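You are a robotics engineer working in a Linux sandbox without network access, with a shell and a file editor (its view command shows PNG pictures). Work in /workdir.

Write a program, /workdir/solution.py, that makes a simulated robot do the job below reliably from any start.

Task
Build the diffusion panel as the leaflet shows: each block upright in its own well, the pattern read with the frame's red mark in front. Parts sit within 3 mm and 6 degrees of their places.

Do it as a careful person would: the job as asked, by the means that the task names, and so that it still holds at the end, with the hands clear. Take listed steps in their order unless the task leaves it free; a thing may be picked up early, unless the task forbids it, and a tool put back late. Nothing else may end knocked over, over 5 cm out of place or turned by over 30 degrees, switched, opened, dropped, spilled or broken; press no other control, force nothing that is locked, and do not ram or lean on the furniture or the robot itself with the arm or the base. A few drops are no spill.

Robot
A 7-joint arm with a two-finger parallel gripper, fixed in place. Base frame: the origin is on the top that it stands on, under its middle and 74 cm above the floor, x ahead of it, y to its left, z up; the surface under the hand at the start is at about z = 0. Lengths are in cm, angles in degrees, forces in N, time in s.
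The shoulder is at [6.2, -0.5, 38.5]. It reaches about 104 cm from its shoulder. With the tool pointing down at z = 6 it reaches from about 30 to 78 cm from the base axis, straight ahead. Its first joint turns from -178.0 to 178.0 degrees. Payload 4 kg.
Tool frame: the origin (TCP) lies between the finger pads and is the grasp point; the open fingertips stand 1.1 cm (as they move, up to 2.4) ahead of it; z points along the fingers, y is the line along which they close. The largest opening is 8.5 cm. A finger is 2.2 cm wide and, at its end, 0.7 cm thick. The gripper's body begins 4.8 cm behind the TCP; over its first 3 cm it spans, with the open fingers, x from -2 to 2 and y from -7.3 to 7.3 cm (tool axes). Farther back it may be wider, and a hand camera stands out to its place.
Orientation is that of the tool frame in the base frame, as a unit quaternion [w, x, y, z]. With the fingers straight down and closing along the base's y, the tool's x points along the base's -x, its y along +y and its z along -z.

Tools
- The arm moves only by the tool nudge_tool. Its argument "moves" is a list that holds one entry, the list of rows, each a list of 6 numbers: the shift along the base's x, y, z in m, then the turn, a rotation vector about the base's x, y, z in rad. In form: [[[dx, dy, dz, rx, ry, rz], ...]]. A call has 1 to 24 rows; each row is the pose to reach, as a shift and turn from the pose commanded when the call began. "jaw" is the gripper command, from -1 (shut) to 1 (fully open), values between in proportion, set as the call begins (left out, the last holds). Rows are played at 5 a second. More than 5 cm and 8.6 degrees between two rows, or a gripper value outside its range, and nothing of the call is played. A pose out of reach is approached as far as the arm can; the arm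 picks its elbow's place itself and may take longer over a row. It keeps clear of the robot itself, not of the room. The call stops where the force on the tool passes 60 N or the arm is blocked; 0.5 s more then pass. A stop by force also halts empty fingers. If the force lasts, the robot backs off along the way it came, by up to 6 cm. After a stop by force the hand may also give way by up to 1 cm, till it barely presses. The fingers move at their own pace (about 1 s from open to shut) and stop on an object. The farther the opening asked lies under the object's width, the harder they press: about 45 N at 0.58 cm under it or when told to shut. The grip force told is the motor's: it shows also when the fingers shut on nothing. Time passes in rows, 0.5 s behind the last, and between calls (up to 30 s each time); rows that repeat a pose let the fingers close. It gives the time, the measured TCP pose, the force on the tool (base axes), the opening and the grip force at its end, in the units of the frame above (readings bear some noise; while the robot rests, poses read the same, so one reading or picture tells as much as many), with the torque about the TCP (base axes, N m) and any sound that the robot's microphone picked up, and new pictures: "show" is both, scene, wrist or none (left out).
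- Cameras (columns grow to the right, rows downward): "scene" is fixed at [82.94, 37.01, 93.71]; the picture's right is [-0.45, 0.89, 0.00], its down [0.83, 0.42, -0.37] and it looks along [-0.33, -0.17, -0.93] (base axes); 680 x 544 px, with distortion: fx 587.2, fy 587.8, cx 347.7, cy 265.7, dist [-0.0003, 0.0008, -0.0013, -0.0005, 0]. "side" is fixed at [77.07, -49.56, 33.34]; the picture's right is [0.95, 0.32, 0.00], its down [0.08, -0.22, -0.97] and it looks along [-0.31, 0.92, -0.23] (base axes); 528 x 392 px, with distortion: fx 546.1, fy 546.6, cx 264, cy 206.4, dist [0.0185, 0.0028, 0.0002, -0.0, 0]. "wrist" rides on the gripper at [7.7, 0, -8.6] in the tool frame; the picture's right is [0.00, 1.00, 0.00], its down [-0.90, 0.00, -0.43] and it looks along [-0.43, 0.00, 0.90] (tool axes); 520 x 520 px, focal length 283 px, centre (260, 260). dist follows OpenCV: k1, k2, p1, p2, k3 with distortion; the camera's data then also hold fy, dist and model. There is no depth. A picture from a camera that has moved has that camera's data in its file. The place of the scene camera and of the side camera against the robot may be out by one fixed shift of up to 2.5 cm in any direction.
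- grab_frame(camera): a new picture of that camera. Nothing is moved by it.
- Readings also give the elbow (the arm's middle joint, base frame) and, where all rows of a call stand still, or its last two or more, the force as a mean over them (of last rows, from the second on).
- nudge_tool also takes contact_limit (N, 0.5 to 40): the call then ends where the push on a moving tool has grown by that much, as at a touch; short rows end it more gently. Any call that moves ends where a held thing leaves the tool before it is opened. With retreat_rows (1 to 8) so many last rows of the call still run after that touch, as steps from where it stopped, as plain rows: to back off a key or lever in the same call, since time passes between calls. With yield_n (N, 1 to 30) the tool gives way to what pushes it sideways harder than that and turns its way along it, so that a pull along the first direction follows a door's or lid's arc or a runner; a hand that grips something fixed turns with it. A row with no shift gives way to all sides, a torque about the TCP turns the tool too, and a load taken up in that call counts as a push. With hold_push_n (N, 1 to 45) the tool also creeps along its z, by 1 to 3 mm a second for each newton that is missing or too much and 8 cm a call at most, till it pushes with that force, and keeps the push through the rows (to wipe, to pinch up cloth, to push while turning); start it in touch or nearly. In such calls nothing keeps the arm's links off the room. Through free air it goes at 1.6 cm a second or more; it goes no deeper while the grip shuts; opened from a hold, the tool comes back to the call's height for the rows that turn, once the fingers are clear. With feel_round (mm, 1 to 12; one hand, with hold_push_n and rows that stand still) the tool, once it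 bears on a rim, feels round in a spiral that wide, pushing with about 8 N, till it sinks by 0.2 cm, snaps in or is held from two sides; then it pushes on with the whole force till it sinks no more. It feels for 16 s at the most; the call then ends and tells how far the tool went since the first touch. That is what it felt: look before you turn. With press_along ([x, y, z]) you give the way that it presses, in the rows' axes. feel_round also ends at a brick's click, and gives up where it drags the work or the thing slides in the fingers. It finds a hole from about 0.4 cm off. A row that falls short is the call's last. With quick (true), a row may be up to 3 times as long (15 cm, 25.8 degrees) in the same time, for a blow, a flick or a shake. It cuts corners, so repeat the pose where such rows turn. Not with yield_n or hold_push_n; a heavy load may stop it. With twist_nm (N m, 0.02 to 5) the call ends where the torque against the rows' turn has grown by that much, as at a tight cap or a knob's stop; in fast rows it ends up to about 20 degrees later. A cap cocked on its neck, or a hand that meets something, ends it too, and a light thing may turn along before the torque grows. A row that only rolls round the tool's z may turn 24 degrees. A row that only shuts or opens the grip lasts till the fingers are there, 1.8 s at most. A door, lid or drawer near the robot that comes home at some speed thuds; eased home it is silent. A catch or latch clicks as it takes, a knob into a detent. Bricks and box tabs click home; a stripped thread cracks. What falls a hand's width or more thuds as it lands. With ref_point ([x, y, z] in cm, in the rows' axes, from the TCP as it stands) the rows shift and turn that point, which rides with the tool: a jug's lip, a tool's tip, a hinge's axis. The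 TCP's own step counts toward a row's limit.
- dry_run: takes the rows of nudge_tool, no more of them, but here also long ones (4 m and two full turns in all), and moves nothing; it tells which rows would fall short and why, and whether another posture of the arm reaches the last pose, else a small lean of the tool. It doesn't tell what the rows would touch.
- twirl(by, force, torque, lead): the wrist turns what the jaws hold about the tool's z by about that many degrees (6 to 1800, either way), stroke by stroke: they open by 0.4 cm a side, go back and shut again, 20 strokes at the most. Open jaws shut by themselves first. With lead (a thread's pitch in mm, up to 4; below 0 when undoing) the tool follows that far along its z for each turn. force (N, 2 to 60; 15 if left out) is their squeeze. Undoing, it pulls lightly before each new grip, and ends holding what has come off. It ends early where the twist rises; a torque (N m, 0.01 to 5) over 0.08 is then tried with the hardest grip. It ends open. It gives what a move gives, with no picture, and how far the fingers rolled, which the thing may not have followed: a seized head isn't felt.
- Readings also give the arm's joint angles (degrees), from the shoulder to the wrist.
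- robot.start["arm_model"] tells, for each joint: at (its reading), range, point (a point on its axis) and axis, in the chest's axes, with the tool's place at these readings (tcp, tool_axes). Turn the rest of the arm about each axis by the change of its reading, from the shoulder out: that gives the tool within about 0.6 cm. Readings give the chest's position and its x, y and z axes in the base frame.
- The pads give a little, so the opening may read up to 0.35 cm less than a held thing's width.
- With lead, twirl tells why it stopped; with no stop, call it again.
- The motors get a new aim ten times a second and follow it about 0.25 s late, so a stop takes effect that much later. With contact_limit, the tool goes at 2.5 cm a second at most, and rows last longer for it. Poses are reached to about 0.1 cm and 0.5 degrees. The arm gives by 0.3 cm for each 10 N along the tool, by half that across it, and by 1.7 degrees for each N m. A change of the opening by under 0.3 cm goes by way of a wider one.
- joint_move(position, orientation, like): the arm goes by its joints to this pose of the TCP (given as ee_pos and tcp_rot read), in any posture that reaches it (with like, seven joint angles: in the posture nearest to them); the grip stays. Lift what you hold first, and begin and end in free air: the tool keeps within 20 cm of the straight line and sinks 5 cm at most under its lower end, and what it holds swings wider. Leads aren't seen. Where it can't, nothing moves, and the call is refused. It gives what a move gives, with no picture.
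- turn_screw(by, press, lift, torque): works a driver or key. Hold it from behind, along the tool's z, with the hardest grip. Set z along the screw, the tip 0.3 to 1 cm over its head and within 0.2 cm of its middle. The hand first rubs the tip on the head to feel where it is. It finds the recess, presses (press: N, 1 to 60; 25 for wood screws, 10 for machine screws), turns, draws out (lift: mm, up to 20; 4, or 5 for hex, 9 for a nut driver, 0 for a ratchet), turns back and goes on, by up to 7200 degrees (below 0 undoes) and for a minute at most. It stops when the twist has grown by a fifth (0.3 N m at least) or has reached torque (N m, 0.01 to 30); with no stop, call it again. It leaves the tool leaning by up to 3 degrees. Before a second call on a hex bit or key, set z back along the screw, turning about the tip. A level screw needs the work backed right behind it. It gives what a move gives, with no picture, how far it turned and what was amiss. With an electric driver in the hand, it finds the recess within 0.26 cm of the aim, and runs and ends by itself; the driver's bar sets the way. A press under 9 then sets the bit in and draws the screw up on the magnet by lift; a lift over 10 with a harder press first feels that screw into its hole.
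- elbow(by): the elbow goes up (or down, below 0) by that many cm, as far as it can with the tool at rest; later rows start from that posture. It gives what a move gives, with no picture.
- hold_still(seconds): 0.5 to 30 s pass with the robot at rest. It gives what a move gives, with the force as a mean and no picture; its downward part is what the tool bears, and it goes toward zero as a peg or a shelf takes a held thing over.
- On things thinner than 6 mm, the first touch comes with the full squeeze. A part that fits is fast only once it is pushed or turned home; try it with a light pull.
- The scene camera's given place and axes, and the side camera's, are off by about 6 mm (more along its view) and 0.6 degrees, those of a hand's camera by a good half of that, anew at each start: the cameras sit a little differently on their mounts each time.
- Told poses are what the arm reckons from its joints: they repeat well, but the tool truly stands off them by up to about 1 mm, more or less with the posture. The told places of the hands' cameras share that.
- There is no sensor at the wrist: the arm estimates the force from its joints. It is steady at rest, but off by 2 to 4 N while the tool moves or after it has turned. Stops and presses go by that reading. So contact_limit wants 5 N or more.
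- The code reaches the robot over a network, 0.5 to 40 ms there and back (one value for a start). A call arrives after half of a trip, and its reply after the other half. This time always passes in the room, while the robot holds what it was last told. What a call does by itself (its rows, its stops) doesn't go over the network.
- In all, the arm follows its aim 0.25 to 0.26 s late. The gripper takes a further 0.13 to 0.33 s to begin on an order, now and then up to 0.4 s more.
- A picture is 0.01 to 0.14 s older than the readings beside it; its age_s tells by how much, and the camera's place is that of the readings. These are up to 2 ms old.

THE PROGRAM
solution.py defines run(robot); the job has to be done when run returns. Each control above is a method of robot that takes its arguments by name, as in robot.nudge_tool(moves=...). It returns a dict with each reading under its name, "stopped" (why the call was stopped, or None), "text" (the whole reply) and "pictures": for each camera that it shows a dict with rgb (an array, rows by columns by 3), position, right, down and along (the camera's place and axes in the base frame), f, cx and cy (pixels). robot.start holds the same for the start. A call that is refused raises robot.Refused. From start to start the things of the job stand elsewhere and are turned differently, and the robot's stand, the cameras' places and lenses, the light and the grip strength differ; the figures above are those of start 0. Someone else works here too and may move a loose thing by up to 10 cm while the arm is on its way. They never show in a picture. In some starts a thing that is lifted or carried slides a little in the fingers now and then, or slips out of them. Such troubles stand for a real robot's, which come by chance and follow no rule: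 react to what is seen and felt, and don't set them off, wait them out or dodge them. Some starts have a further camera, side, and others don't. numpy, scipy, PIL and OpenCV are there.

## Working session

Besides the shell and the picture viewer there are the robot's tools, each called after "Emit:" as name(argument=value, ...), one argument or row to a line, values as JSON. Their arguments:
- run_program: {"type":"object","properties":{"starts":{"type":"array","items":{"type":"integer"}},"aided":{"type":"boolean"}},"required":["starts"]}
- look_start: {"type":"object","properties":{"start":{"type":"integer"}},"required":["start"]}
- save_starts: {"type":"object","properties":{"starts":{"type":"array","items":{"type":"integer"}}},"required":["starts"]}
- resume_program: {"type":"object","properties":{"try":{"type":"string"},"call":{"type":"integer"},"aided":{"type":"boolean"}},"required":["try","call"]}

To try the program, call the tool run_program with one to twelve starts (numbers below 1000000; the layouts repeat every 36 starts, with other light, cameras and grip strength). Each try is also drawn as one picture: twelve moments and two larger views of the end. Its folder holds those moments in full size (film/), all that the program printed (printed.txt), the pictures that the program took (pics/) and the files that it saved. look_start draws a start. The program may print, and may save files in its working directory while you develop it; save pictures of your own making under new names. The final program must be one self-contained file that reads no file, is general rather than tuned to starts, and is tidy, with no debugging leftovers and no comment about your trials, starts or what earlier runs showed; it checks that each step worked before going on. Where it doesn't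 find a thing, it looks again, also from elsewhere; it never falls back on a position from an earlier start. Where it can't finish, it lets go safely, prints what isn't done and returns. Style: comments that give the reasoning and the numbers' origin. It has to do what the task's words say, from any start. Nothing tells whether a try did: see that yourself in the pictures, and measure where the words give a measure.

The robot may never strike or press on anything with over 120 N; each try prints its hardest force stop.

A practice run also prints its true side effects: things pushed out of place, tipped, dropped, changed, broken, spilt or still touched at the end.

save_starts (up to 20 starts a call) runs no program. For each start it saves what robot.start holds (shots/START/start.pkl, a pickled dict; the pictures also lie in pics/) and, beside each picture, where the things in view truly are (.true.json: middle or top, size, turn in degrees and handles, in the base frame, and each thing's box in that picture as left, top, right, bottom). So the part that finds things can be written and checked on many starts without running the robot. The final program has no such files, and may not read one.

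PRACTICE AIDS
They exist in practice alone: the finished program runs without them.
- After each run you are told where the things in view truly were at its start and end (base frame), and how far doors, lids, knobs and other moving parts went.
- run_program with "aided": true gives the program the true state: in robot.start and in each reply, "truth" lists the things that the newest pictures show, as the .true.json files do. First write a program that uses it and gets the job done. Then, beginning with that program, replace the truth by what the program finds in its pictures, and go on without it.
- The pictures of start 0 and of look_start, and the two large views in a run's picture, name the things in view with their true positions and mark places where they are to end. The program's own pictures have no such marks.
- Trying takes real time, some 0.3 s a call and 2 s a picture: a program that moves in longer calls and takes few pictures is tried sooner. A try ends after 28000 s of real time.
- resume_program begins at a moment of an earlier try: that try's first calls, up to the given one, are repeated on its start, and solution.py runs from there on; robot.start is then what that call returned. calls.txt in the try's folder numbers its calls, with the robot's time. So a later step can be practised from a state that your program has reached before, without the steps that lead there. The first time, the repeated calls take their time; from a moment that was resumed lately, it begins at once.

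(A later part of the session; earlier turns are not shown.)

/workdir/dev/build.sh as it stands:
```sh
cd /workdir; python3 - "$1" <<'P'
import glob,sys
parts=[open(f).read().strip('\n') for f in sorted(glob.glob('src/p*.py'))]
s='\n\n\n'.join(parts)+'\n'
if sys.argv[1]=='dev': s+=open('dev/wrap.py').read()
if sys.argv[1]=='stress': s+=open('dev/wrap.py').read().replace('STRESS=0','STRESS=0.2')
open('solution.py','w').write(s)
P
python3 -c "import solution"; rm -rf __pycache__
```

View /workdir/dev/a.png

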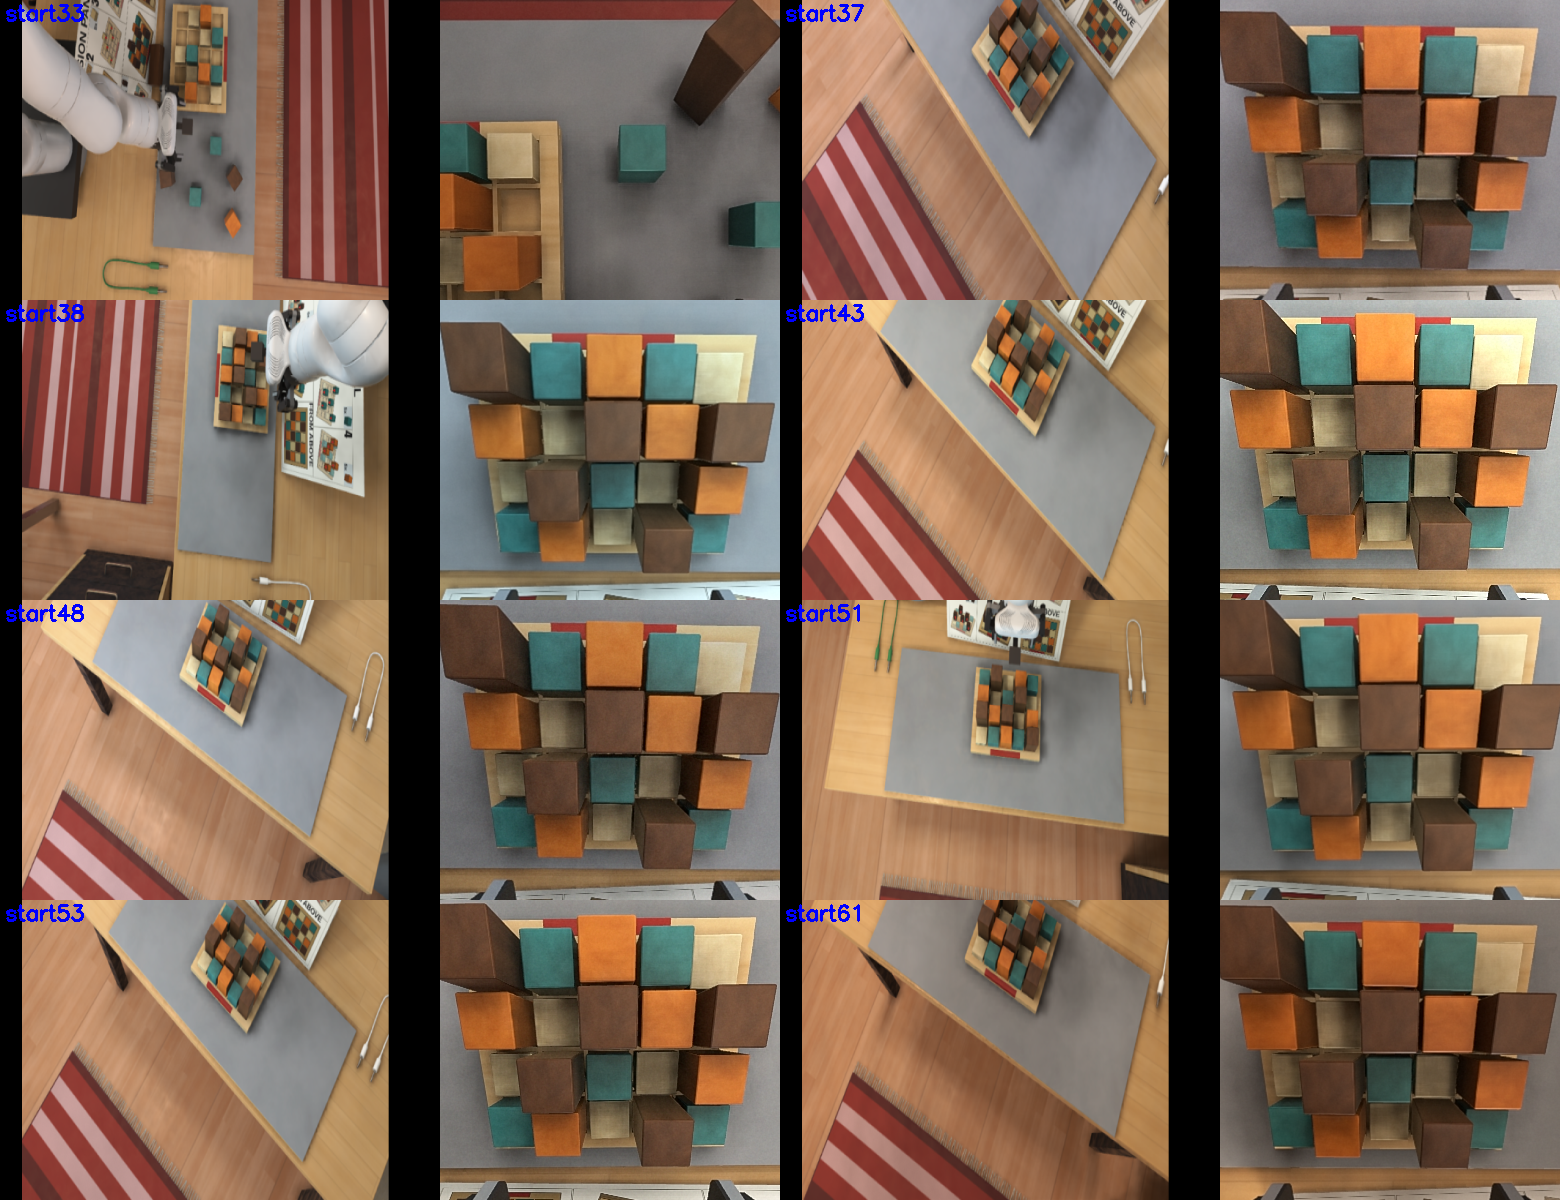

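```bash
cd /workdir; grep -E "pick [CTOB]|DROP|PRINT|take_stock" runs/018_start33/log.txt | cut -c1-200 | sed -n 1,110p
```

```text
[14 t=39.1] take_stock done missing [0, 0, 0, 0] placed 0 strays []
[14 t=39.1] pick C[60.61  3.83  2.4 ] lean 0 cost 1.3 tilt 0 head -3 open 5.2 [0.   0.   2.22] (0, 2)
[26 t=74.5] pick C[60.64 -3.16  2.4 ] lean 0 cost 1.3 tilt 0 head -4 open 5.2 [0.   0.   2.22] (1, 1)
[37 t=99.8] pick C[60.44 39.86  2.4 ] lean 0 cost 1.4 tilt 0 head 2 open 5.2 [-0.   -0.    2.22] (1, 4)
[48 t=122.4] pick C[53.44 39.83  2.4 ] lean 0 cost 2.4 tilt 0 head 1 open 5.2 [0.   0.   2.72] (2, 3)
[56 t=137.2] DROP [50.52 28.17 11.09]
[57 t=138.7] PRINT Looking again, as the cream block has left the fingers.
[63 t=148.8] take_stock done missing [0, 0, 0, 0] placed 3 strays ['C[49.87 37.93  2.7 ] lean 90']
[63 t=148.8] pick C[49.87 37.93  2.7 ] lean 90 cost 12.3 tilt 45 head -28 open 5.2 [ 1.43 -0.    2.97] C[62.02 39.29  2.4 ] lean 0
[80 t=189.7] take_stock done missing [0, 0, 0, 0] placed 3 strays []
[80 t=189.7] pick C[62.05 39.41  2.4 ] lean 0 cost 1.5 tilt 0 head -45 open 5.2 [0.   0.   2.22] (2, 3)
[91 t=213.2] pick C[53.61  3.78  2.4 ] lean 0 cost 2.4 tilt 0 head 2 open 5.2 [-0.   -0.    2.72] (3, 0)
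[102 t=234.1] pick T[46.76  5.48  3.4 ] lean 0 cost 1.7 tilt 0 head 47 open 5.2 [0.   0.   2.12] (0, 0)
[114 t=257.9] pick T[46.99 41.04  3.4 ] lean 0 cost 2.1 tilt 0 head -52 open 5.2 [-0.    0.    3.22] (0, 4)
[125 t=281.1] pick T[53.62 -3.19  3.4 ] lean 0 cost 2.5 tilt 0 head -4 open 5.2 [0.   0.   3.72] (1, 2)
[131 t=295.1] PRINT Looking again, as the teal block has left the fingers.
[136 t=304.2] take_stock done missing [0, 0, 0, 0] placed 7 strays []
[136 t=304.2] pick T[54.07 -3.92  3.4 ] lean 0 cost 2.9 tilt 0 head 89 open 5.2 [0.   0.   3.72] (1, 2)
[144 t=322.4] DROP [50.01  8.87 16.62]
[145 t=324.1] PRINT Looking again, as the teal block has left the fingers.
[150 t=333.8] take_stock done missing [0, 0, 0, 0] placed 7 strays ['T[46.57  4.98  2.7 ] lean 90']
[150 t=333.8] pick T[46.57  4.98  2.7 ] lean 90 cost 8.9 tilt 30 head 80 open 6.6 [0.9  0.   3.04] T[56.02  1.79  2.7 ] lean 90
[167 t=387.9] take_stock done missing [0, 0, 0, 0] placed 7 strays ['T[56.1   1.75  2.7 ] lean 90']
[167 t=387.9] pick T[56.1   1.75  2.7 ] lean 90 cost 11.9 tilt 30 head 90 open 5.2 [0.03 0.   3.74] T[ 62.02 -13.21   3.4 ] lean 0
[183 t=447.9] take_stock done missing [0, 0, 0, 0] placed 7 strays ['T[56.1   1.87  2.7 ] lean 90']
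[183 t=447.9] pick T[56.1   1.87  2.7 ] lean 90 cost 11.9 tilt 30 head 90 open 5.2 [ 0.03 -0.    3.74] T[ 62.02 -13.21   3.4 ] lean 0
[201 t=501.6] take_stock done missing [0, 0, 0, 0] placed 7 strays []
[201 t=501.6] pick T[ 62.08 -13.2    3.4 ] lean 0 cost 0.7 tilt 0 head 45 open 5.2 [0.   0.   2.12] (3, 1)
[212 t=527.3] pick T[53.39 46.84  3.4 ] lean 0 cost 3.5 tilt 0 head 90 open 4.4 [0.   0.   3.22] (1, 2)
[225 t=557.3] pick T[59.49 48.27  3.4 ] lean 0 cost 10.1 tilt 30 head 45 open 4.4 [-1.32  0.    4.15] (3, 3)
[237 t=581.2] pick O[ 53.64 -10.2    4.4 ] lean 0 cost 0.5 tilt 0 head 1 open 5.2 [0.   0.   3.12] (0, 3)
[248 t=607.3] pick O[47.01 -1.44  4.4 ] lean 0 cost 0.0 tilt 0 head 7 open 5.2 [0.   0.   3.12] (1, 0)
[259 t=631.3] pick O[39.41 39.78  4.4 ] lean 0 cost 0.4 tilt 0 head -85 open 5.2 [0.   0.   3.12] (2, 1)
[270 t=657.2] pick O[39.58  3.74  4.4 ] lean 0 cost 0.5 tilt 0 head -86 open 5.2 [0.   0.   3.12] (2, 4)
[278 t=673.2] DROP [43.91 14.71 19.02]
[279 t=674.7] PRINT Looking again, as the orange block has left the fingers.
[285 t=688.3] take_stock done missing [0, 0, 0, 0] placed 13 strays ['O[35.42  4.19  2.7 ] lean 90']
[285 t=688.3] pick O[35.42  4.19  2.7 ] lean 90 cost 1.2 tilt 0 head 56 open 5.2 [-2.    0.    1.42] O[47.02  1.79  2.7 ] lean 90
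[302 t=740.0] take_stock done missing [0, 0, 0, 0] placed 13 strays ['B[ 46.62 -10.15   5.42] lean 1', 'O[47.1   1.78  2.7 ] lean 90']
[302 t=740.0] pick B[ 46.62 -10.15   5.42] lean 1 cost 0.1 tilt 1 head 1 open 5.2 [-0.   -0.    4.12] B[48.52 -8.71  5.4 ] lean 0
[308 t=752.3] PRINT Looking again, as the brown block has left the fingers.
[313 t=761.2] take_stock done missing [0, 0, 0, 0] placed 13 strays ['O[47.08  1.81  2.7 ] lean 90']
[313 t=761.2] pick O[47.08  1.81  2.7 ] lean 90 cost 14.1 tilt 30 head -90 open 5.2 [0.76 0.   4.54] O[56.02 -4.21  4.4 ] lean 0
[330 t=804.4] take_stock done missing [0, 0, 0, 0] placed 13 strays []
[330 t=804.4] pick O[56.03 -4.13  4.4 ] lean 0 cost 0.0 tilt 0 head 1 open 5.2 [0.   0.   3.12] (2, 4)
[337 t=819.2] PRINT Looking again, as the orange block has left the fingers.
[342 t=828.8] take_stock done missing [0, 0, 0, 0] placed 13 strays []
[342 t=828.8] pick O[55.18 -0.54  4.4 ] lean 0 cost 0.0 tilt 0 head 0 open 5.2 [0.   0.   3.12] (2, 4)
[353 t=854.1] pick O[46.37 48.39  4.4 ] lean 0 cost 2.7 tilt 0 head 1 open 5.2 [-0.   -0.    4.72] (3, 2)
[361 t=870.0] DROP [54.11 21.77 19.57]
[362 t=871.5] PRINT Looking again, as the orange block has left the fingers.
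[367 t=881.0] take_stock done missing [0, 0, 0, 0] placed 14 strays ['O[47.07 25.95  7.64] lean 67']
[367 t=881.0] pick B[44.96 54.99  5.4 ] lean 0 cost 0.0 tilt 0 head -0 open 5.2 [0.   0.   4.12] (0, 1)
[383 t=926.3] take_stock done missing [0, 0, 0, 0] placed 15 strays ['O[47.07 25.95  7.64] lean 67']
[383 t=926.3] pick B[41.88 17.37  6.9 ] lean 0 cost 0.0 tilt 0 head 0 open 5.2 [0.   0.   4.12] B[47.02  1.79  5.4 ] lean 0
[399 t=967.2] take_stock done missing [0, 0, 0, 0] placed 14 strays ['O[47.09 25.95  7.63] lean 66']
[399 t=967.2] pick B[47.13  1.81  5.4 ] lean 0 cost 0.0 tilt 0 head -0 open 5.2 [0.   0.   4.12] (0, 1)
[415 t=1009.3] take_stock done missing [0, 0, 0, 0] placed 15 strays ['O[47.09 25.95  7.63] lean 66']
[415 t=1009.3] pick B[41.88 17.76  6.9 ] lean 0 cost 0.0 tilt 0 head 0 open 5.2 [0.   0.   4.12] B[47.02  1.79  5.4 ] lean 0
[431 t=1047.8] take_stock done missing [0, 0, 0, 0] placed 14 strays ['O[47.07 25.96  7.61] lean 66']
[431 t=1047.8] pick B[47.06  1.8   5.4 ] lean 0 cost 0.0 tilt 0 head 0 open 5.2 [0.   0.   4.12] (0, 1)
[439 t=1069.1] DROP [41.85 17.67 19.97]
[440 t=1070.8] PRINT Looking again, as the brown block has left the fingers.
[445 t=1080.4] take_stock done missing [0, 0, 0, 0] placed 14 strays ['O[47.06 25.97  7.61] lean 66', 'B[35.3  12.11  3.67] lean 61']
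[445 t=1080.4] pick B[35.3  12.11  3.67] lean 61 cost 5.4 tilt 1 head 0 open 5.2 [0.5  0.   1.62] B[60.52 -2.71  5.4 ] lean 0
[463 t=1136.6] take_stock done missing [0, 0, 0, 0] placed 14 strays ['O[47.06 25.97  7.61] lean 66']
[463 t=1136.6] pick B[ 46.54 -10.06   5.4 ] lean 0 cost 0.0 tilt 0 head 1 open 5.2 [0.   0.   4.12] (0, 1)
[488 t=1203.1] take_stock done missing [0, 0, 0, 0] placed 15 strays ['O[47.06 25.97  7.61] lean 66']
[488 t=1203.1] pick B[41.86 17.95  6.9 ] lean 0 cost 0.0 tilt 0 head 0 open 5.2 [0.   0.   4.12] B[47.02  3.29  5.4 ] lean 0
[511 t=1261.0] take_stock done missing [0, 0, 0, 0] placed 14 strays ['O[47.06 25.94  7.61] lean 66']
[511 t=1261.0] pick B[47.06  3.24  5.4 ] lean 0 cost 0.0 tilt 0 head 0 open 5.2 [0.   0.   4.12] (0, 1)
[520 t=1294.0] PRINT Looking again, as the brown block has left the fingers.
[527 t=1309.0] take_stock done missing [0, 0, 0, 0] placed 14 strays ['O[47.06 25.94  7.61] lean 66']
[527 t=1309.0] pick B[47.12  2.89  5.4 ] lean 0 cost 0.0 tilt 0 head 1 open 5.2 [0.   0.   4.12] (0, 1)
[536 t=1340.0] DROP [41.8  17.68 19.99]
[537 t=1341.7] PRINT Looking again, as the brown block has left the fingers.
[542 t=1350.4] take_stock done missing [0, 0, 1, 1] placed 14 strays []
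[548 t=1375.9] take_stock done missing [0, 0, 1, 0] placed 14 strays ['B[33.57 19.42  2.7 ] lean 90']
[555 t=1411.5] take_stock done missing [0, 0, 1, 1] placed 14 strays []
[562 t=1439.6] take_stock done missing [0, 0, 0, 1] placed 14 strays ['O[47.04 25.88  7.61] lean 66']
[562 t=1439.6] pick O[41.83 25.85  5.9 ] lean 0 cost 1.3 tilt 0 head 0 open 5.2 [0.   0.   4.22] O[47.02 40.79  4.4 ] lean 0
[579 t=1501.7] take_stock done missing [0, 0, 0, 1] placed 13 strays ['O[46.73 25.92  7.53] lean 65']
[585 t=1523.1] take_stock done missing [0, 0, 0, 0] placed 13 strays ['O[46.74 25.9   7.58] lean 65', 'B[33.58 19.38  2.7 ] lean 90']
[585 t=1523.1] pick C[41.67 21.71  3.9 ] lean 0 cost 6.0 tilt 15 head 1 open 5.2 [-0.36  0.    3.24] C[47.02  1.79  2.4 ] lean 0
[602 t=1580.3] take_stock done missing [0, 0, 0, 1] placed 12 strays ['O[46.72 25.92  7.55] lean 65']
[608 t=1601.2] take_stock done missing [0, 0, 0, 0] placed 12 strays ['O[46.74 25.91  7.54] lean 65', 'B[33.58 19.38  2.7 ] lean 90']
[608 t=1601.2] pick T[41.79 13.52  4.9 ] lean 0 cost 2.4 tilt 15 head 1 open 5.2 [-0.37 -0.    2.31] T[48.52 -7.21  3.4 ] lean 0
[624 t=1660.9] take_stock done missing [0, 0, 0, 1] placed 11 strays ['O[46.72 25.92  7.56] lean 65']
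[630 t=1683.8] take_stock done missing [0, 0, 0, 1] placed 11 strays ['O[46.74 25.9   7.57] lean 65']
[637 t=1704.3] take_stock done missing [0, 0, 0, 1] placed 11 strays ['O[46.73 25.94  7.59] lean 64']
[644 t=1725.0] take_stock done missing [0, 0, 0, 1] placed 11 strays ['O[46.74 25.88  7.59] lean 65']
[644 t=1725.0] pick T[41.52 29.89  4.9 ] lean 0 cost 5.6 tilt 15 head 1 open 5.2 [-0.58 -0.    3.91] T[54.52  3.29  3.4 ] lean 0
[661 t=1777.9] take_stock done missing [0, 0, 0, 1] placed 10 strays ['O[46.73 25.9   7.52] lean 64']
[667 t=1795.2] take_stock done missing [0, 0, 0, 0] placed 10 strays ['O[46.74 25.89  7.54] lean 64', 'B[33.58 19.38  2.7 ] lean 90']
[667 t=1795.2] pick O[46.74 25.89  7.54] lean 64 cost 6.9 tilt 37 head 67 open 8.5 [-0.19 -0.    0.96] O[56.02 40.79  2.7 ] lean 90
[684 t=1843.5] take_stock done missing [1, 0, 0, 0] placed 10 strays ['B[33.63 19.45  2.7 ] lean 90', 'O[56.02 40.85  2.7 ] lean 90']
[690 t=1857.5] take_stock done missing [0, 0, 0, 0] placed 10 strays ['B[33.59 19.39  2.7 ] lean 90', 'O[56.04 40.82  2.7 ] lean 90']
[690 t=1857.5] pick O[56.04 40.82  2.7 ] lean 90 cost 13.0 tilt 30 head -91 open 5.2 [ 2.71 -0.    2.54] O[ 60.52 -11.71   4.4 ] lean 0
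[698 t=1886.7] PRINT Looking again, as the orange block has left the fingers.
[703 t=1897.7] take_stock done missing [0, 0, 0, 1] placed 10 strays ['O[52.94 40.82  2.7 ] lean 90']
[709 t=1924.9] take_stock done missing [0, 0, 0, 0] placed 10 strays ['O[52.97 40.81  2.7 ] lean 90', 'B[33.59 19.37  2.7 ] lean 90']
[709 t=1924.9] pick O[52.97 40.81  2.7 ] lean 90 cost 9.8 tilt 30 head -53 open 5.2 [0.77 0.   2.74] O[ 60.52 -11.71   4.4 ] lean 0
[729 t=1978.1] take_stock done missing [0, 0, 0, 1] placed 10 strays []
[735 t=1992.9] take_stock done missing [0, 0, 0, 0] placed 10 strays ['B[33.6  19.38  2.7 ] lean 90']
[735 t=1992.9] pick C[47.08  1.77  2.4 ] lean 0 cost 3.1 tilt 0 head 0 open 5.2 [0.   0.   2.72] (0, 2)
[751 t=2040.1] take_stock done missing [0, 0, 0, 0] placed 11 strays ['B[33.61 19.26  2.7 ] lean 90']
[751 t=2040.1] pick C[41.66 21.73  3.9 ] lean 0 cost 3.1 tilt 0 head 1 open 5.2 [0.   0.   2.72] C[45.52  3.29  2.4 ] lean 0
[768 t=2078.2] take_stock done missing [0, 0, 0, 1] placed 10 strays []
[774 t=2098.1] take_stock done missing [0, 0, 0, 0] placed 10 strays ['B[33.59 19.37  2.7 ] lean 90']
[774 t=2098.1] pick C[45.51  3.3   2.4 ] lean 0 cost 3.1 tilt 0 head 0 open 5.2 [0.   0.   2.72] (0, 2)
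```

```bash
cd /workdir; cat dev/common.py dev/replay.py dev/inject.py dev/ed.py; ls runs/018_start33/pics | awk -F_ '$1>=362 && $1<=368 || $1>=730 && $1<=752'
```

```text
import sys,pickle,glob,json,time,cv2,numpy as np
np.set_printoptions(suppress=True,linewidth=200,precision=2)
exec(''.join(open(f).read() for f in sorted(glob.glob('/workdir/src/p*.py'))))
def draw(view,boxes,s=1,col=(255,0,255)):
    im=cv2.resize(view.rgb[:,:,::-1].astype('u1'),None,fx=s,fy=s,interpolation=cv2.INTER_CUBIC)
    for b in boxes:
        for al,a,c in zip(EDGE_ALONG,EDGE_FACE_A,EDGE_FACE_B):
            u,d=view.project(b.world(np.array([a+c+al,a+c-al])*b.half))
            e=b.local(view.eye)
            if d.min()>1 and (e@a>b.half@abs(a) or e@c>b.half@abs(c)):
                u=((u+.5)*s-.5)*16
                cv2.line(im,tuple(u[0].astype(int).tolist()),tuple(u[1].astype(int).tolist()),col,1,cv2.LINE_AA,4)
    return im
def sheet(ims,name='dev/a.png',n=3):
    while len(ims)%n: ims.append(ims[0]*0)
    cv2.imwrite(name,np.vstack([np.hstack(ims[i:i+n]) for i in range(0,len(ims),n)]))
def unplain(p):
    if not p: return None
    n,k,c,a,h,t=p
    b=Block(k,c,a) if n=='Block' else Frame(c,a) if n=='Frame' else Leaflet(c,a) if abs(h[2]-.2)<1e-6 else Box(c,a,h)
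    b.tag=t+100000; return b
def picmap(d,log):
    out={}
    for k in ('wrist','scene','side'):
        fs=sorted(glob.glob(f'{d}/pics/*_{k}.png'),key=lambda f:int(f.split('/')[-1].split('_')[0]))
        out.update({(i,k):f for i,f in zip([i for i,l in enumerate(log) if k in l[2]['pictures']],fs)})
    return out
class Run:
    def __init__(s,name):
        s.dir=glob.glob(f'/workdir/runs/{name}')[0]; s.log=pickle.load(open(s.dir+'/log.pkl','rb')); s.pm=picmap(s.dir,s.log); s.states=pickle.load(open(s.dir+'/states.pkl','rb'))
    def reply(s,i):
        r=dict(s.log[i][2]); r['pictures']={k:dict(p,rgb=cv2.imread(s.pm[i,k])[:,:,::-1]) for k,p in r['pictures'].items()}; return r
    def job(s,i):
        st=s.states[i]
        class R: start=s.reply(i)
        j=Job(R); b=j.bench; j.mount,j.cast,j.grip=st['mount'],st['cast'],unplain(st['grip'])
        b.frame,b.mat,b.leaflet=map(unplain,(st['frame'],st['mat'],st['leaflet'])); b.plan=st['plan']
        b.placed={w:unplain(x) for w,x in st['placed'].items()}; b.loose=[unplain(x) for x in st['loose']]; b.failures=list(st['failures']); return j
    def view(s,i,job=None):
        job=job or s.job(i); r=s.reply(i); v=View(r['pictures']['wrist'],r['width'],job.mount,job.cast); v.cover(job.bench.things()); return v
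    def truth(s,i):
        while 'truth' not in s.log[i][2] or not s.log[i][2]['pictures']: i-=1
        return s.log[i][2]['truth']
# usage: python3 dev/replay.py RUN [lastcall] : replays the run's own solution.py against its log, stores the job's state before each picture is used
import sys,pickle,json,cv2,numpy as np,os
run=sys.argv[1]; last=int(sys.argv[2]) if len(sys.argv)>2 else 10**6
src=open(run+'/solution.py').read().split('# ---- dev logging')[0]
exec(src); _run=globals()['run']; run=sys.argv[1]
log=pickle.load(open(run+'/log.pkl','rb'))
import glob
def picmap(d,log):
    out={}
    for k in ('wrist','scene','side'):
        fs=sorted(glob.glob(f'{d}/pics/*_{k}.png'),key=lambda f:int(f.split('/')[-1].split('_')[0]))
        out.update({(i,k):f for i,f in zip([i for i,l in enumerate(log) if k in l[2]['pictures']],fs)})
    return out
PM=picmap(run,log)
def reply(i):
    r=dict(log[i][2]); r['pictures']={k:dict(p,rgb=cv2.imread(PM[i,k])[:,:,::-1]) for k,p in r['pictures'].items()}; return r
class End(BaseException): pass
class R:
    Refused=KeyError; start=reply(0); n=0
    def __getattr__(s,name):
        def call(**k):
            R.n+=1
            if R.n>=min(len(log),last): raise End
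            if 'moves' in k and np.abs(np.array(k['moves'][0][-1])-log[R.n][1]['moves'][0][-1]).max()>2e-3: print('diverged',R.n); raise End
            return reply(R.n)
        return call
states={}
def plain(b): return b and (type(b).__name__,b.kind,b.centre,b.axes,b.half,b.tag)
v0=Job.view
def view(s):
    v=v0(s); b=s.bench
    states[R.n]=dict(mount=s.mount,cast=s.cast,grip=plain(s.grip),frame=plain(b.frame),mat=plain(b.mat),leaflet=plain(b.leaflet),plan=b.plan,placed={w:plain(x) for w,x in b.placed.items()},loose=[plain(x) for x in b.loose],failures=list(b.failures),by=sys._getframe(1).f_code.co_name)
    return v
Job.view=view
full=open(run+'/solution.py').read()
if 'STRESS=0.' in full:
    import textwrap; STRESS=float(full.split('STRESS=')[1].split()[0]); _sys=sys; robot=R(); L=lambda *a:0
    exec(textwrap.dedent(full[full.index('    if STRESS:\n'):full.index('    try: _run(Proxy())')]))
try: _run(R())
except End: pass
pickle.dump(states,open(run+'/states.pkl','wb')); print(run,len(states),R.n)
# build a practice solution that resumes RUN at CALL with that run's knowledge
import sys,pickle,os
os.system('bash dev/build.sh '+(sys.argv[4] if len(sys.argv)>4 else 'dev'))
st=pickle.load(open(f'runs/{sys.argv[1]}/states.pkl','rb'))[int(sys.argv[2])]
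src=open('dev/common.py').read(); un=src[src.index('def unplain'):src.index('def picmap')]
open('solution.py','a').write(f'''
{un}
def _gb(j):
    st=_pk.loads({pickle.dumps(st)!r})
    b=j.bench; j.mount,j.cast,j.grip=st['mount'],st['cast'],unplain(st['grip'])
    b.frame,b.mat,b.leaflet=map(unplain,(st['frame'],st['mat'],st['leaflet'])); b.plan=st['plan']
    b.placed={{w:unplain(x) for w,x in st['placed'].items()}}; b.loose=[unplain(x) for x in st['loose']]
    {sys.argv[3]}
Job.get_bearings=_gb
''')
def sub(f,a,b,new):
    s=open('/workdir/src/'+f).read(); i=s.index(a); j=s.index(b,i) if b else len(s)
    open('/workdir/src/'+f,'w').write(s[:i]+new+s[j:])
def rep(f,a,b):
    s=open('/workdir/src/'+f).read(); assert s.count(a)==1,(a,s.count(a))
    open('/workdir/src/'+f,'w').write(s.replace(a,b))
M,V,A,P,J='p1_model.py','p2_vision.py','p3_arm.py','p4_plan.py','p5_job.py'
362_wrist.json
362_wrist.png
363_wrist.json
363_wrist.png
364_wrist.json
364_wrist.png
365_wrist.json
365_wrist.png
730_wrist.json
730_wrist.png
731_wrist.json
731_wrist.png
732_wrist.json
732_wrist.png
733_wrist.json
733_wrist.png
734_wrist.json
734_wrist.png
735_wrist.json
735_wrist.png
739_wrist.json
739_wrist.png
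740_wrist.json
740_wrist.png
744_wrist.json
744_wrist.png
745_wrist.json
745_wrist.png
746_wrist.json
746_wrist.png
747_wrist.json
747_wrist.png
748_wrist.json
748_wrist.png
749_wrist.json
749_wrist.png
750_wrist.json
750_wrist.png
751_wrist.json
751_wrist.png
752_wrist.json
752_wrist.png
```

```bash
cd /workdir; sed -n 1,330p src/p2_vision.py
```

```text
# ------------------------------------------------------------------------------------- pictures

def ramp(x, zero, one):
    return np.clip((x - zero) / (one - zero), 0, 1)


def hues(rgb, cast=(0.0, 0.0)):
    """ln(R/G) and ln(G/B): shade leaves them alone, and a colour cast only shifts them."""
    logs = np.log(rgb + 4)
    return logs[..., 0] - logs[..., 1] - cast[0], logs[..., 1] - logs[..., 2] - cast[1]


def is_red(rgb):
    a, b = hues(rgb)
    return (a > 0.55) & (b < 0.4 * a)


def block_colours(rgb, cast):
    """How well each pixel suits each kind, from 0 to 1.

    Against the grey mat the hues are about: cream (0.10, 0.25), teal (-0.6, 0.03), orange
    (0.55, 0.72), brown (0.33, 0.27), and bare wood (0.19, 0.36).  Bright light clips first the red
    and then the green, which turns cream into white and orange into yellow.
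    """
    a, b = hues(rgb, cast)
    red, green, blue = np.moveaxis(rgb, -1, 0)
    cream = ramp(b, 0.09, 0.14) * ramp(a, -0.14, -0.08) * ramp(a - 0.15 * b, 0.105, 0.075)
    cream = np.maximum(cream * ramp(green, 45, 60), ramp(green, 240, 250))
    cream *= 1 - ramp(red, 245, 252) * ramp(b, 0.26, 0.31)
    teal = ramp(a, -0.12, -0.22) * ramp(b, 0.32, 0.22)
    orange = ramp(b, 0.33, 0.43) * ramp(b - 0.5 * a, 0.0, 0.1) * ramp(a - 0.25 * b, 0.18, 0.24)
    yellow = np.maximum(ramp(b, 0.4, 0.47) * ramp(green, 218, 205), 0.6 * ramp(b, 0.3, 0.36) * ramp(green, 246, 238))
    orange = np.maximum(orange, ramp(red, 245, 252) * yellow)
    brown = (ramp(a, 0.07, 0.13) * ramp(a, 0.56, 0.48) * ramp(b - 1.2 * a, 0.05, -0.02)
             * ramp(b, 0.5, 0.4) * ramp(b - 0.3 * a, -0.03, 0.03) * ramp(green, 185, 165))
    return np.stack([cream, teal, orange, brown]).astype(np.float32)


def camera_pose(picture):
    axes = np.stack([picture["right"], picture["down"], picture["along"]], 1)
    return np.array(picture["position"], float), turn(turn_vector(axes))


def tool_pose(picture):
    """The tool's pose from the hand camera's, which is told more finely than the tool's own."""
    position, axes = camera_pose(picture)
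    axes = axes @ CAMERA_AXES.T
    return position - axes @ CAMERA_AT, axes


def remounted(pose, error):
    """A camera's pose, shifted and turned in its own axes."""
    position, axes = pose
    return position + axes @ error[:3], axes @ turn(error[3:])


class View:
    """A picture with its camera, and a record of what known things cover which pixels."""

    def __init__(self, picture, opening=None, mount=np.zeros(6), cast=(0.0, 0.0)):
        self.picture, self.opening = picture, opening
        self.rgb = np.asarray(picture["rgb"], np.float32)
        self.shape = self.rgb.shape[:2]
        self.focal = picture["f"]
        self.middle = np.array([picture["cx"], picture["cy"]]) - 0.5
        self.told = camera_pose(picture)
        self.eye, self.axes = remounted(self.told, mount)
        self.cast = cast
        self.hand = []
        if opening is not None:
            self.tool = tool_pose(picture)
            self.hand = [box.carried(*self.tool) for box in hand_boxes(opening) if box.centre[2] > -8]
        self.cover([])

    def adjusted(self, mount, cast):
        return View(self.picture, self.opening, mount, cast)

    @cached_property
    def smooth(self):
        return cv2.GaussianBlur(self.rgb, (0, 0), 0.9)

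    @cached_property
    def colours(self):
        return block_colours(self.smooth, self.cast)

    def project(self, points, pose=None):
        eye, axes = pose or (self.eye, self.axes)
        q = (points - eye) @ axes
        return q[..., :2] / np.maximum(q[..., 2:], 0.1) * self.focal + self.middle, q[..., 2]

    def rays(self, pixels):
        """Directions through these pixels, of length 1 along the camera's axis."""
        return (pixels - self.middle) / self.focal @ self.axes[:, :2].T + self.axes[:, 2]

    def index(self, pixels):
        """Flat indices of pixels.  Those outside fall on the border, which counts as hidden."""
        column, row = (np.clip(pixels[..., k] + 0.5, 0, self.shape[1 - k] - 1).astype(int) for k in (0, 1))
        return row * self.shape[1] + column

    def cover(self, boxes, afresh=True):
        """Draw the hand and these boxes into maps of depth, tag and kind."""
        if afresh:
            self.depth = np.full(self.shape, -np.inf, np.float32)
            self.depth[3:-3, 3:-3] = np.inf
            self.tag, self.kind = np.zeros(self.shape, np.int32), np.full(self.shape, -1, np.int8)
            boxes = self.hand + list(boxes)
        for box in boxes:
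            outline, _ = self.project(box.corners())
            u0, v0 = np.clip(outline.min(0), 0, self.shape[::-1]).astype(int)
            u1, v1 = np.clip(outline.max(0) + 2, 0, self.shape[::-1]).astype(int)
            u = ((np.arange(u0, u1) - self.middle[0]) / self.focal).astype(np.float32)
            v = ((np.arange(v0, v1) - self.middle[1]) / self.focal).astype(np.float32)[:, None]
            enter, leave = 0.0, np.inf
            for way, start, half in zip((box.axes.T @ self.axes).tolist(), box.local(self.eye).tolist(),
                                        box.half.tolist()):
                with np.errstate(divide="ignore", invalid="ignore"):
                    pace = 1 / (u * way[0] + v * way[1] + way[2])
                    enter = np.maximum(enter, -start * pace - half * abs(pace))
                    leave = np.minimum(leave, -start * pace + half * abs(pace))
            patch = np.s_[v0:v1, u0:u1]
            hit = (enter < leave) & (enter < self.depth[patch])
            self.depth[patch][hit] = enter[hit]
            self.tag[patch][hit], self.kind[patch][hit] = box.tag, box.kind

    def sees(self, index, depth, thing=None):
        """Whether nothing known, other than the thing itself, stands before these points."""
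        clear = self.depth.ravel()[index] > depth - 0.4
        return clear if thing is None else clear | (self.tag.ravel()[index] == thing.tag)

    def flatten(self, sheet, scale):
        """The picture laid onto a box's middle plane (x to the right, y up), and where it is valid."""
        width, height = (2 * sheet.half[:2] * scale).astype(int)
        grid = np.stack(np.meshgrid(np.arange(width), np.arange(height)), -1)
        pixels, depth = self.project(on_sheet(sheet, grid, scale))
        return resample(self.smooth, pixels, cv2.INTER_LINEAR), self.sees(self.index(pixels), depth, sheet)


def resample(image, pixels, method=cv2.INTER_CUBIC):
    return cv2.remap(image, pixels.astype(np.float32), None, method)


def on_sheet(sheet, pixels, scale):
    """Where the pixels of a flattened picture lie."""
    offset = (np.asarray(pixels) / scale - sheet.half[:2]) * [1, -1]
    return sheet.centre + offset @ sheet.axes[:, :2].T


def patches(mask, sheet, scale):
    """A flattened mask's patches, largest first: the rectangle round each (long side x), its area."""
    contours, _ = cv2.findContours(mask.astype(np.uint8), cv2.RETR_EXTERNAL, cv2.CHAIN_APPROX_SIMPLE)
    for contour in sorted(contours, key=cv2.contourArea, reverse=True):
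        area = cv2.contourArea(contour) / scale ** 2
        if area > 1:
            points = on_sheet(sheet, cv2.boxPoints(cv2.minAreaRect(contour)), scale)
            short, long = sorted((points[1] - points[0], points[2] - points[1]), key=np.linalg.norm)
            normal = sheet.axes[:, 2]
            axes = np.stack([unit(long), np.cross(normal, unit(long)), normal], 1)
            yield Box(points.mean(0), axes, (np.linalg.norm(long) / 2, np.linalg.norm(short) / 2, 0)), area


def opened(mask, size):
    return cv2.morphologyEx(mask.astype(np.uint8), cv2.MORPH_OPEN, np.ones((size, size), np.uint8))


# -------------------------------------------------------------------- fitting boxes to pictures

def trace(view, thing, reach):
    """Find the thing's edges in the picture, up to `reach` pixels from where they should be.

    Gives, for each edge point in view: the point, the edge's inward normal in the picture, and how
    far along that the edge was found (nan if there is none).
    """
    points, along, inward = thing.edges(view.eye)
    points, along, inward = thing.world(points), along @ thing.axes.T, inward @ thing.axes.T
    pixels, depth = view.project(points)
    tangent = unit(view.project(points + 0.01 * along)[0] - pixels)
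    normal = tangent[:, ::-1] * [1, -1]
    normal *= np.sign(((view.project(points + 0.01 * inward)[0] - pixels) * normal).sum(1))[:, None]
    is_block = thing.kind >= 0
    seen = np.isfinite(view.depth.ravel()[view.index(pixels)].clip(max=0))
    for shift in (2.5, 5) if is_block else (-3, 3):
        seen &= view.sees(view.index(pixels + shift * normal), depth, thing)
    # Right beside a nearer block, the edge that shows may be that block's.
    outside = view.index(pixels - 2 * normal)
    seen &= view.sees(outside, depth, thing) | (view.kind.ravel()[outside] < 0)
    points, pixels, tangent, normal = points[seen], pixels[seen], tangent[seen], normal[seen]
    if not len(points):
        return points, normal, np.zeros(0)

    # Profiles across the edge in half pixels; averaging along the edge takes out the grain.
    steps = np.arange(-reach - 1, reach + 1.1, 0.5)
    across = pixels[:, None] + normal[:, None] * steps[:, None]
    profile = np.mean([resample(view.rgb, across + s * tangent[:, None]) for s in range(-2, 3)], 0)
    rise = profile[:, 2:] - profile[:, :-2]
    slope = np.sqrt((rise ** 2).mean(2)) if is_block else rise.mean(2)
    before, peak, after = slope[:, :-2], slope[:, 1:-1], slope[:, 2:]
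    merit = ((peak > 2.5) & (peak >= before) & (peak > after)) * abs(peak) / (abs(peak) + 12)
    merit *= np.exp(-0.5 * (steps[2:-2] / reach) ** 2)
    if is_block:
        def beside(image, shift):
            return resample(image, across[:, 2:-2] + shift * normal[:, None], cv2.INTER_LINEAR)

        # The block's colour should end at the edge.  Its shadow has its hue too, but is far darker.
        face = beside(view.smooth, 5).sum(-1) + 1
        inner, outer = (beside(view.colours[thing.kind], 2.5 * s)
                        * ramp(beside(view.smooth, 1.5 * s).sum(-1) / face, 0.4, 0.7) for s in (1, -1))
        merit *= 0.15 + inner * (1 - 0.6 * outer)
    best = np.arange(len(points)), merit.argmax(1)
    bend = np.minimum(before[best] - 2 * peak[best] + after[best], -1e-6)
    offset = steps[2:-2][best[1]] + 0.25 * (before[best] - after[best]) / bend
    return points, normal, np.where(merit[best] > 0, offset, np.nan)


def fit(thing, views, play, reaches=(5, 3, 2), axes=np.eye(3)):
    """Move the thing until its edges lie on those in the pictures.

    `play` tells how far it may well be off: three shifts and three turns, in the given axes.
    """
    basis = np.kron(np.eye(2), axes) * play
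    moved = np.zeros(6)
    start = thing
    for reach in reaches:
        slopes, offsets = [], []
        for view in views:
            points, normal, offset = trace(view, thing, reach)
            found = np.isfinite(offset)
            q, normal = (points[found] - view.eye) @ view.axes, normal[found]
            pull = np.c_[normal, -(normal * q[:, :2]).sum(1) / q[:, 2]] * view.focal / q[:, 2:] @ view.axes.T
            slopes.append(np.c_[pull, np.cross(points[found] - thing.centre, pull)] @ basis)
            offsets.append(offset[found])
        slopes, offsets = np.vstack(slopes), np.concatenate(offsets)
        step = np.zeros(6)
        for softness in np.geomspace(reach, 0.2 * reach, 6):    # stray edges count less and less
            weighted = slopes.T / (1 + ((offsets - slopes @ step) / softness) ** 2)
            step = np.linalg.solve(weighted @ slopes + np.eye(6), weighted @ offsets - moved)
        moved += step
        change = basis @ moved
        thing = start.at(start.centre + change[:3], turn(change[3:]) @ start.axes)
    return thing


def support(thing, views, tolerance=1.2):
    """The share of the thing's edge points that have an edge on them, and how many are in view."""
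    offsets = np.concatenate([trace(view, thing, np.ceil(tolerance))[2] for view in views])
    return np.sum(np.abs(offsets) < tolerance) / max(len(offsets), 1), len(offsets)


def match(block, centres, axes, views, margin):
    """For many poses at once: how much of the block has its colour, and how well that ends at its outline."""
    face_a, face_b = np.repeat(EDGE_FACE_A, 3, 0), np.repeat(EDGE_FACE_B, 3, 0)
    spots = (EDGE_ALONG[:, None] * np.array([-0.75, 0, 0.75])[:, None]).reshape(-1, 3) * block.half
    inner, outer = (centres[:, None] + (spots + (face_a + face_b) * (block.half + s * margin))
                    @ axes.transpose(0, 2, 1) for s in (-1, 1))
    sums = np.zeros((4, len(centres)))
    for view in views:
        eye = np.einsum("ni,nij->nj", view.eye - centres, axes)
        on_outline = (eye @ face_a.T > abs(face_a) @ block.half) != (eye @ face_b.T > abs(face_b) @ block.half)
        pixels, depth = view.project(inner)
        i, o = view.index(pixels), view.index(view.project(outer)[0])
        colour, rgb = view.colours[block.kind].ravel(), view.smooth.reshape(-1, 3)
        # Pixels of another block of the same colour tell nothing about this one.
        twin_i, twin_o = ((view.kind.ravel()[k] == block.kind) & (view.tag.ravel()[k] != block.tag) for k in (i, o))
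        seen = view.sees(i, depth, block) & ~twin_i
        on_outline &= seen & ~twin_o
        alike = 0.4 + 0.6 * ramp(np.abs(rgb[i] - rgb[o]).max(-1), 35, 10)
        sums += [(seen * colour[i]).sum(1), seen.sum(1),
                 (on_outline * (colour[i] - colour[o] * alike)).sum(1), on_outline.sum(1)]
    # The added counts keep a pose that is mostly hidden from scoring well.
    return sums[0] / (sums[1] + 1), sums[2] / (sums[3] + 2)


def settle(block, centres, axes, views, play, frame_axes=np.eye(3), rounds=8):
    """Breed the given poses, within `play`, into the one that matches the colours best."""
    rng = np.random.default_rng(0)
    count = min(len(centres), 400)
    for scale in np.geomspace(1, 0.12, rounds):
        fill, outline = match(block, centres, axes, views, 0.1 + 0.5 * scale * min(1, max(play[:3])))
        best = np.argsort(-(fill + outline))[:count // 10]
        parents = np.resize(best, count)
        jitter = rng.normal(size=(count, 6)) * play * scale
        jitter[:len(best)] = 0
        centres = centres[parents] + jitter[:, :3] @ frame_axes.T
        axes = turn(jitter[:, 3:] @ frame_axes.T) @ axes[parents]
    return block.at(centres[0], axes[0])


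def credit(block, views, tolerance=1.2):
    """How far the pictures bear a block out, from 0 to 1; None if they hardly show the place."""
    share, count = support(block, views, tolerance)
    if count < 12:
        return None
    fill, _ = match(block, block.centre[None], block.axes[None], views, 0.4)
    return share * ramp(fill[0], 0.3, 0.7)


def is_in_view(block, views):
    return sum(support(block, [view])[1] >= 12 for view in views) >= 2


def is_gone(block, view):
    """Whether most of the block's place is in view, and shows neither its colour nor its outline."""
    share, count = support(block, [view], 3)
    if count < 0.6 * len(block.edges(view.eye)[0]):
        return False
    return share < 0.9 and match(block, block.centre[None], block.axes[None], [view], 0.4)[0][0] < 0.4


# What a fit may change: of a thing that stands on a known level, and of one that may lie anyhow.
STANDING = np.array([1.0, 1.0, 0, 0, 0, 0.3])
ANYHOW = np.array([1.0, 1.0, 1.0, 0.4, 0.4, 0.4])
# True poses have nearly all of their outline on edges, false ones seldom over half.
SURE, BELIEVED = 0.78, 0.62


# ------------------------------------------------------------------------------- finding things

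def find_frame(view, mat_z=TABLE_Z + 0.5, load=()):
    """The frame, from a red bar of the mark's size that has the grid of wells beside it.

    `load` holds the blocks that are in the frame already, in its axes; they hide parts of the grid.
    """
    scale = 5
    middle = view.eye - view.axes[:, 2] * view.eye[2] / min(view.axes[2, 2], -0.3)
    ground = Box((*middle[:2], mat_z + FRAME_SIZE[2]), np.eye(3), (70, 70, 0))
    rgb, valid = view.flatten(ground, scale)
    best, best_share = None, 0.55
    for bar, _ in patches(opened(is_red(rgb) & valid, 2), ground, scale):
        if abs(2 * bar.half[0] - MARK_LENGTH) > 1.5 or bar.half[1] > 1.6:
            continue
        pixel = view.project(bar.centre)[1] / view.focal
```

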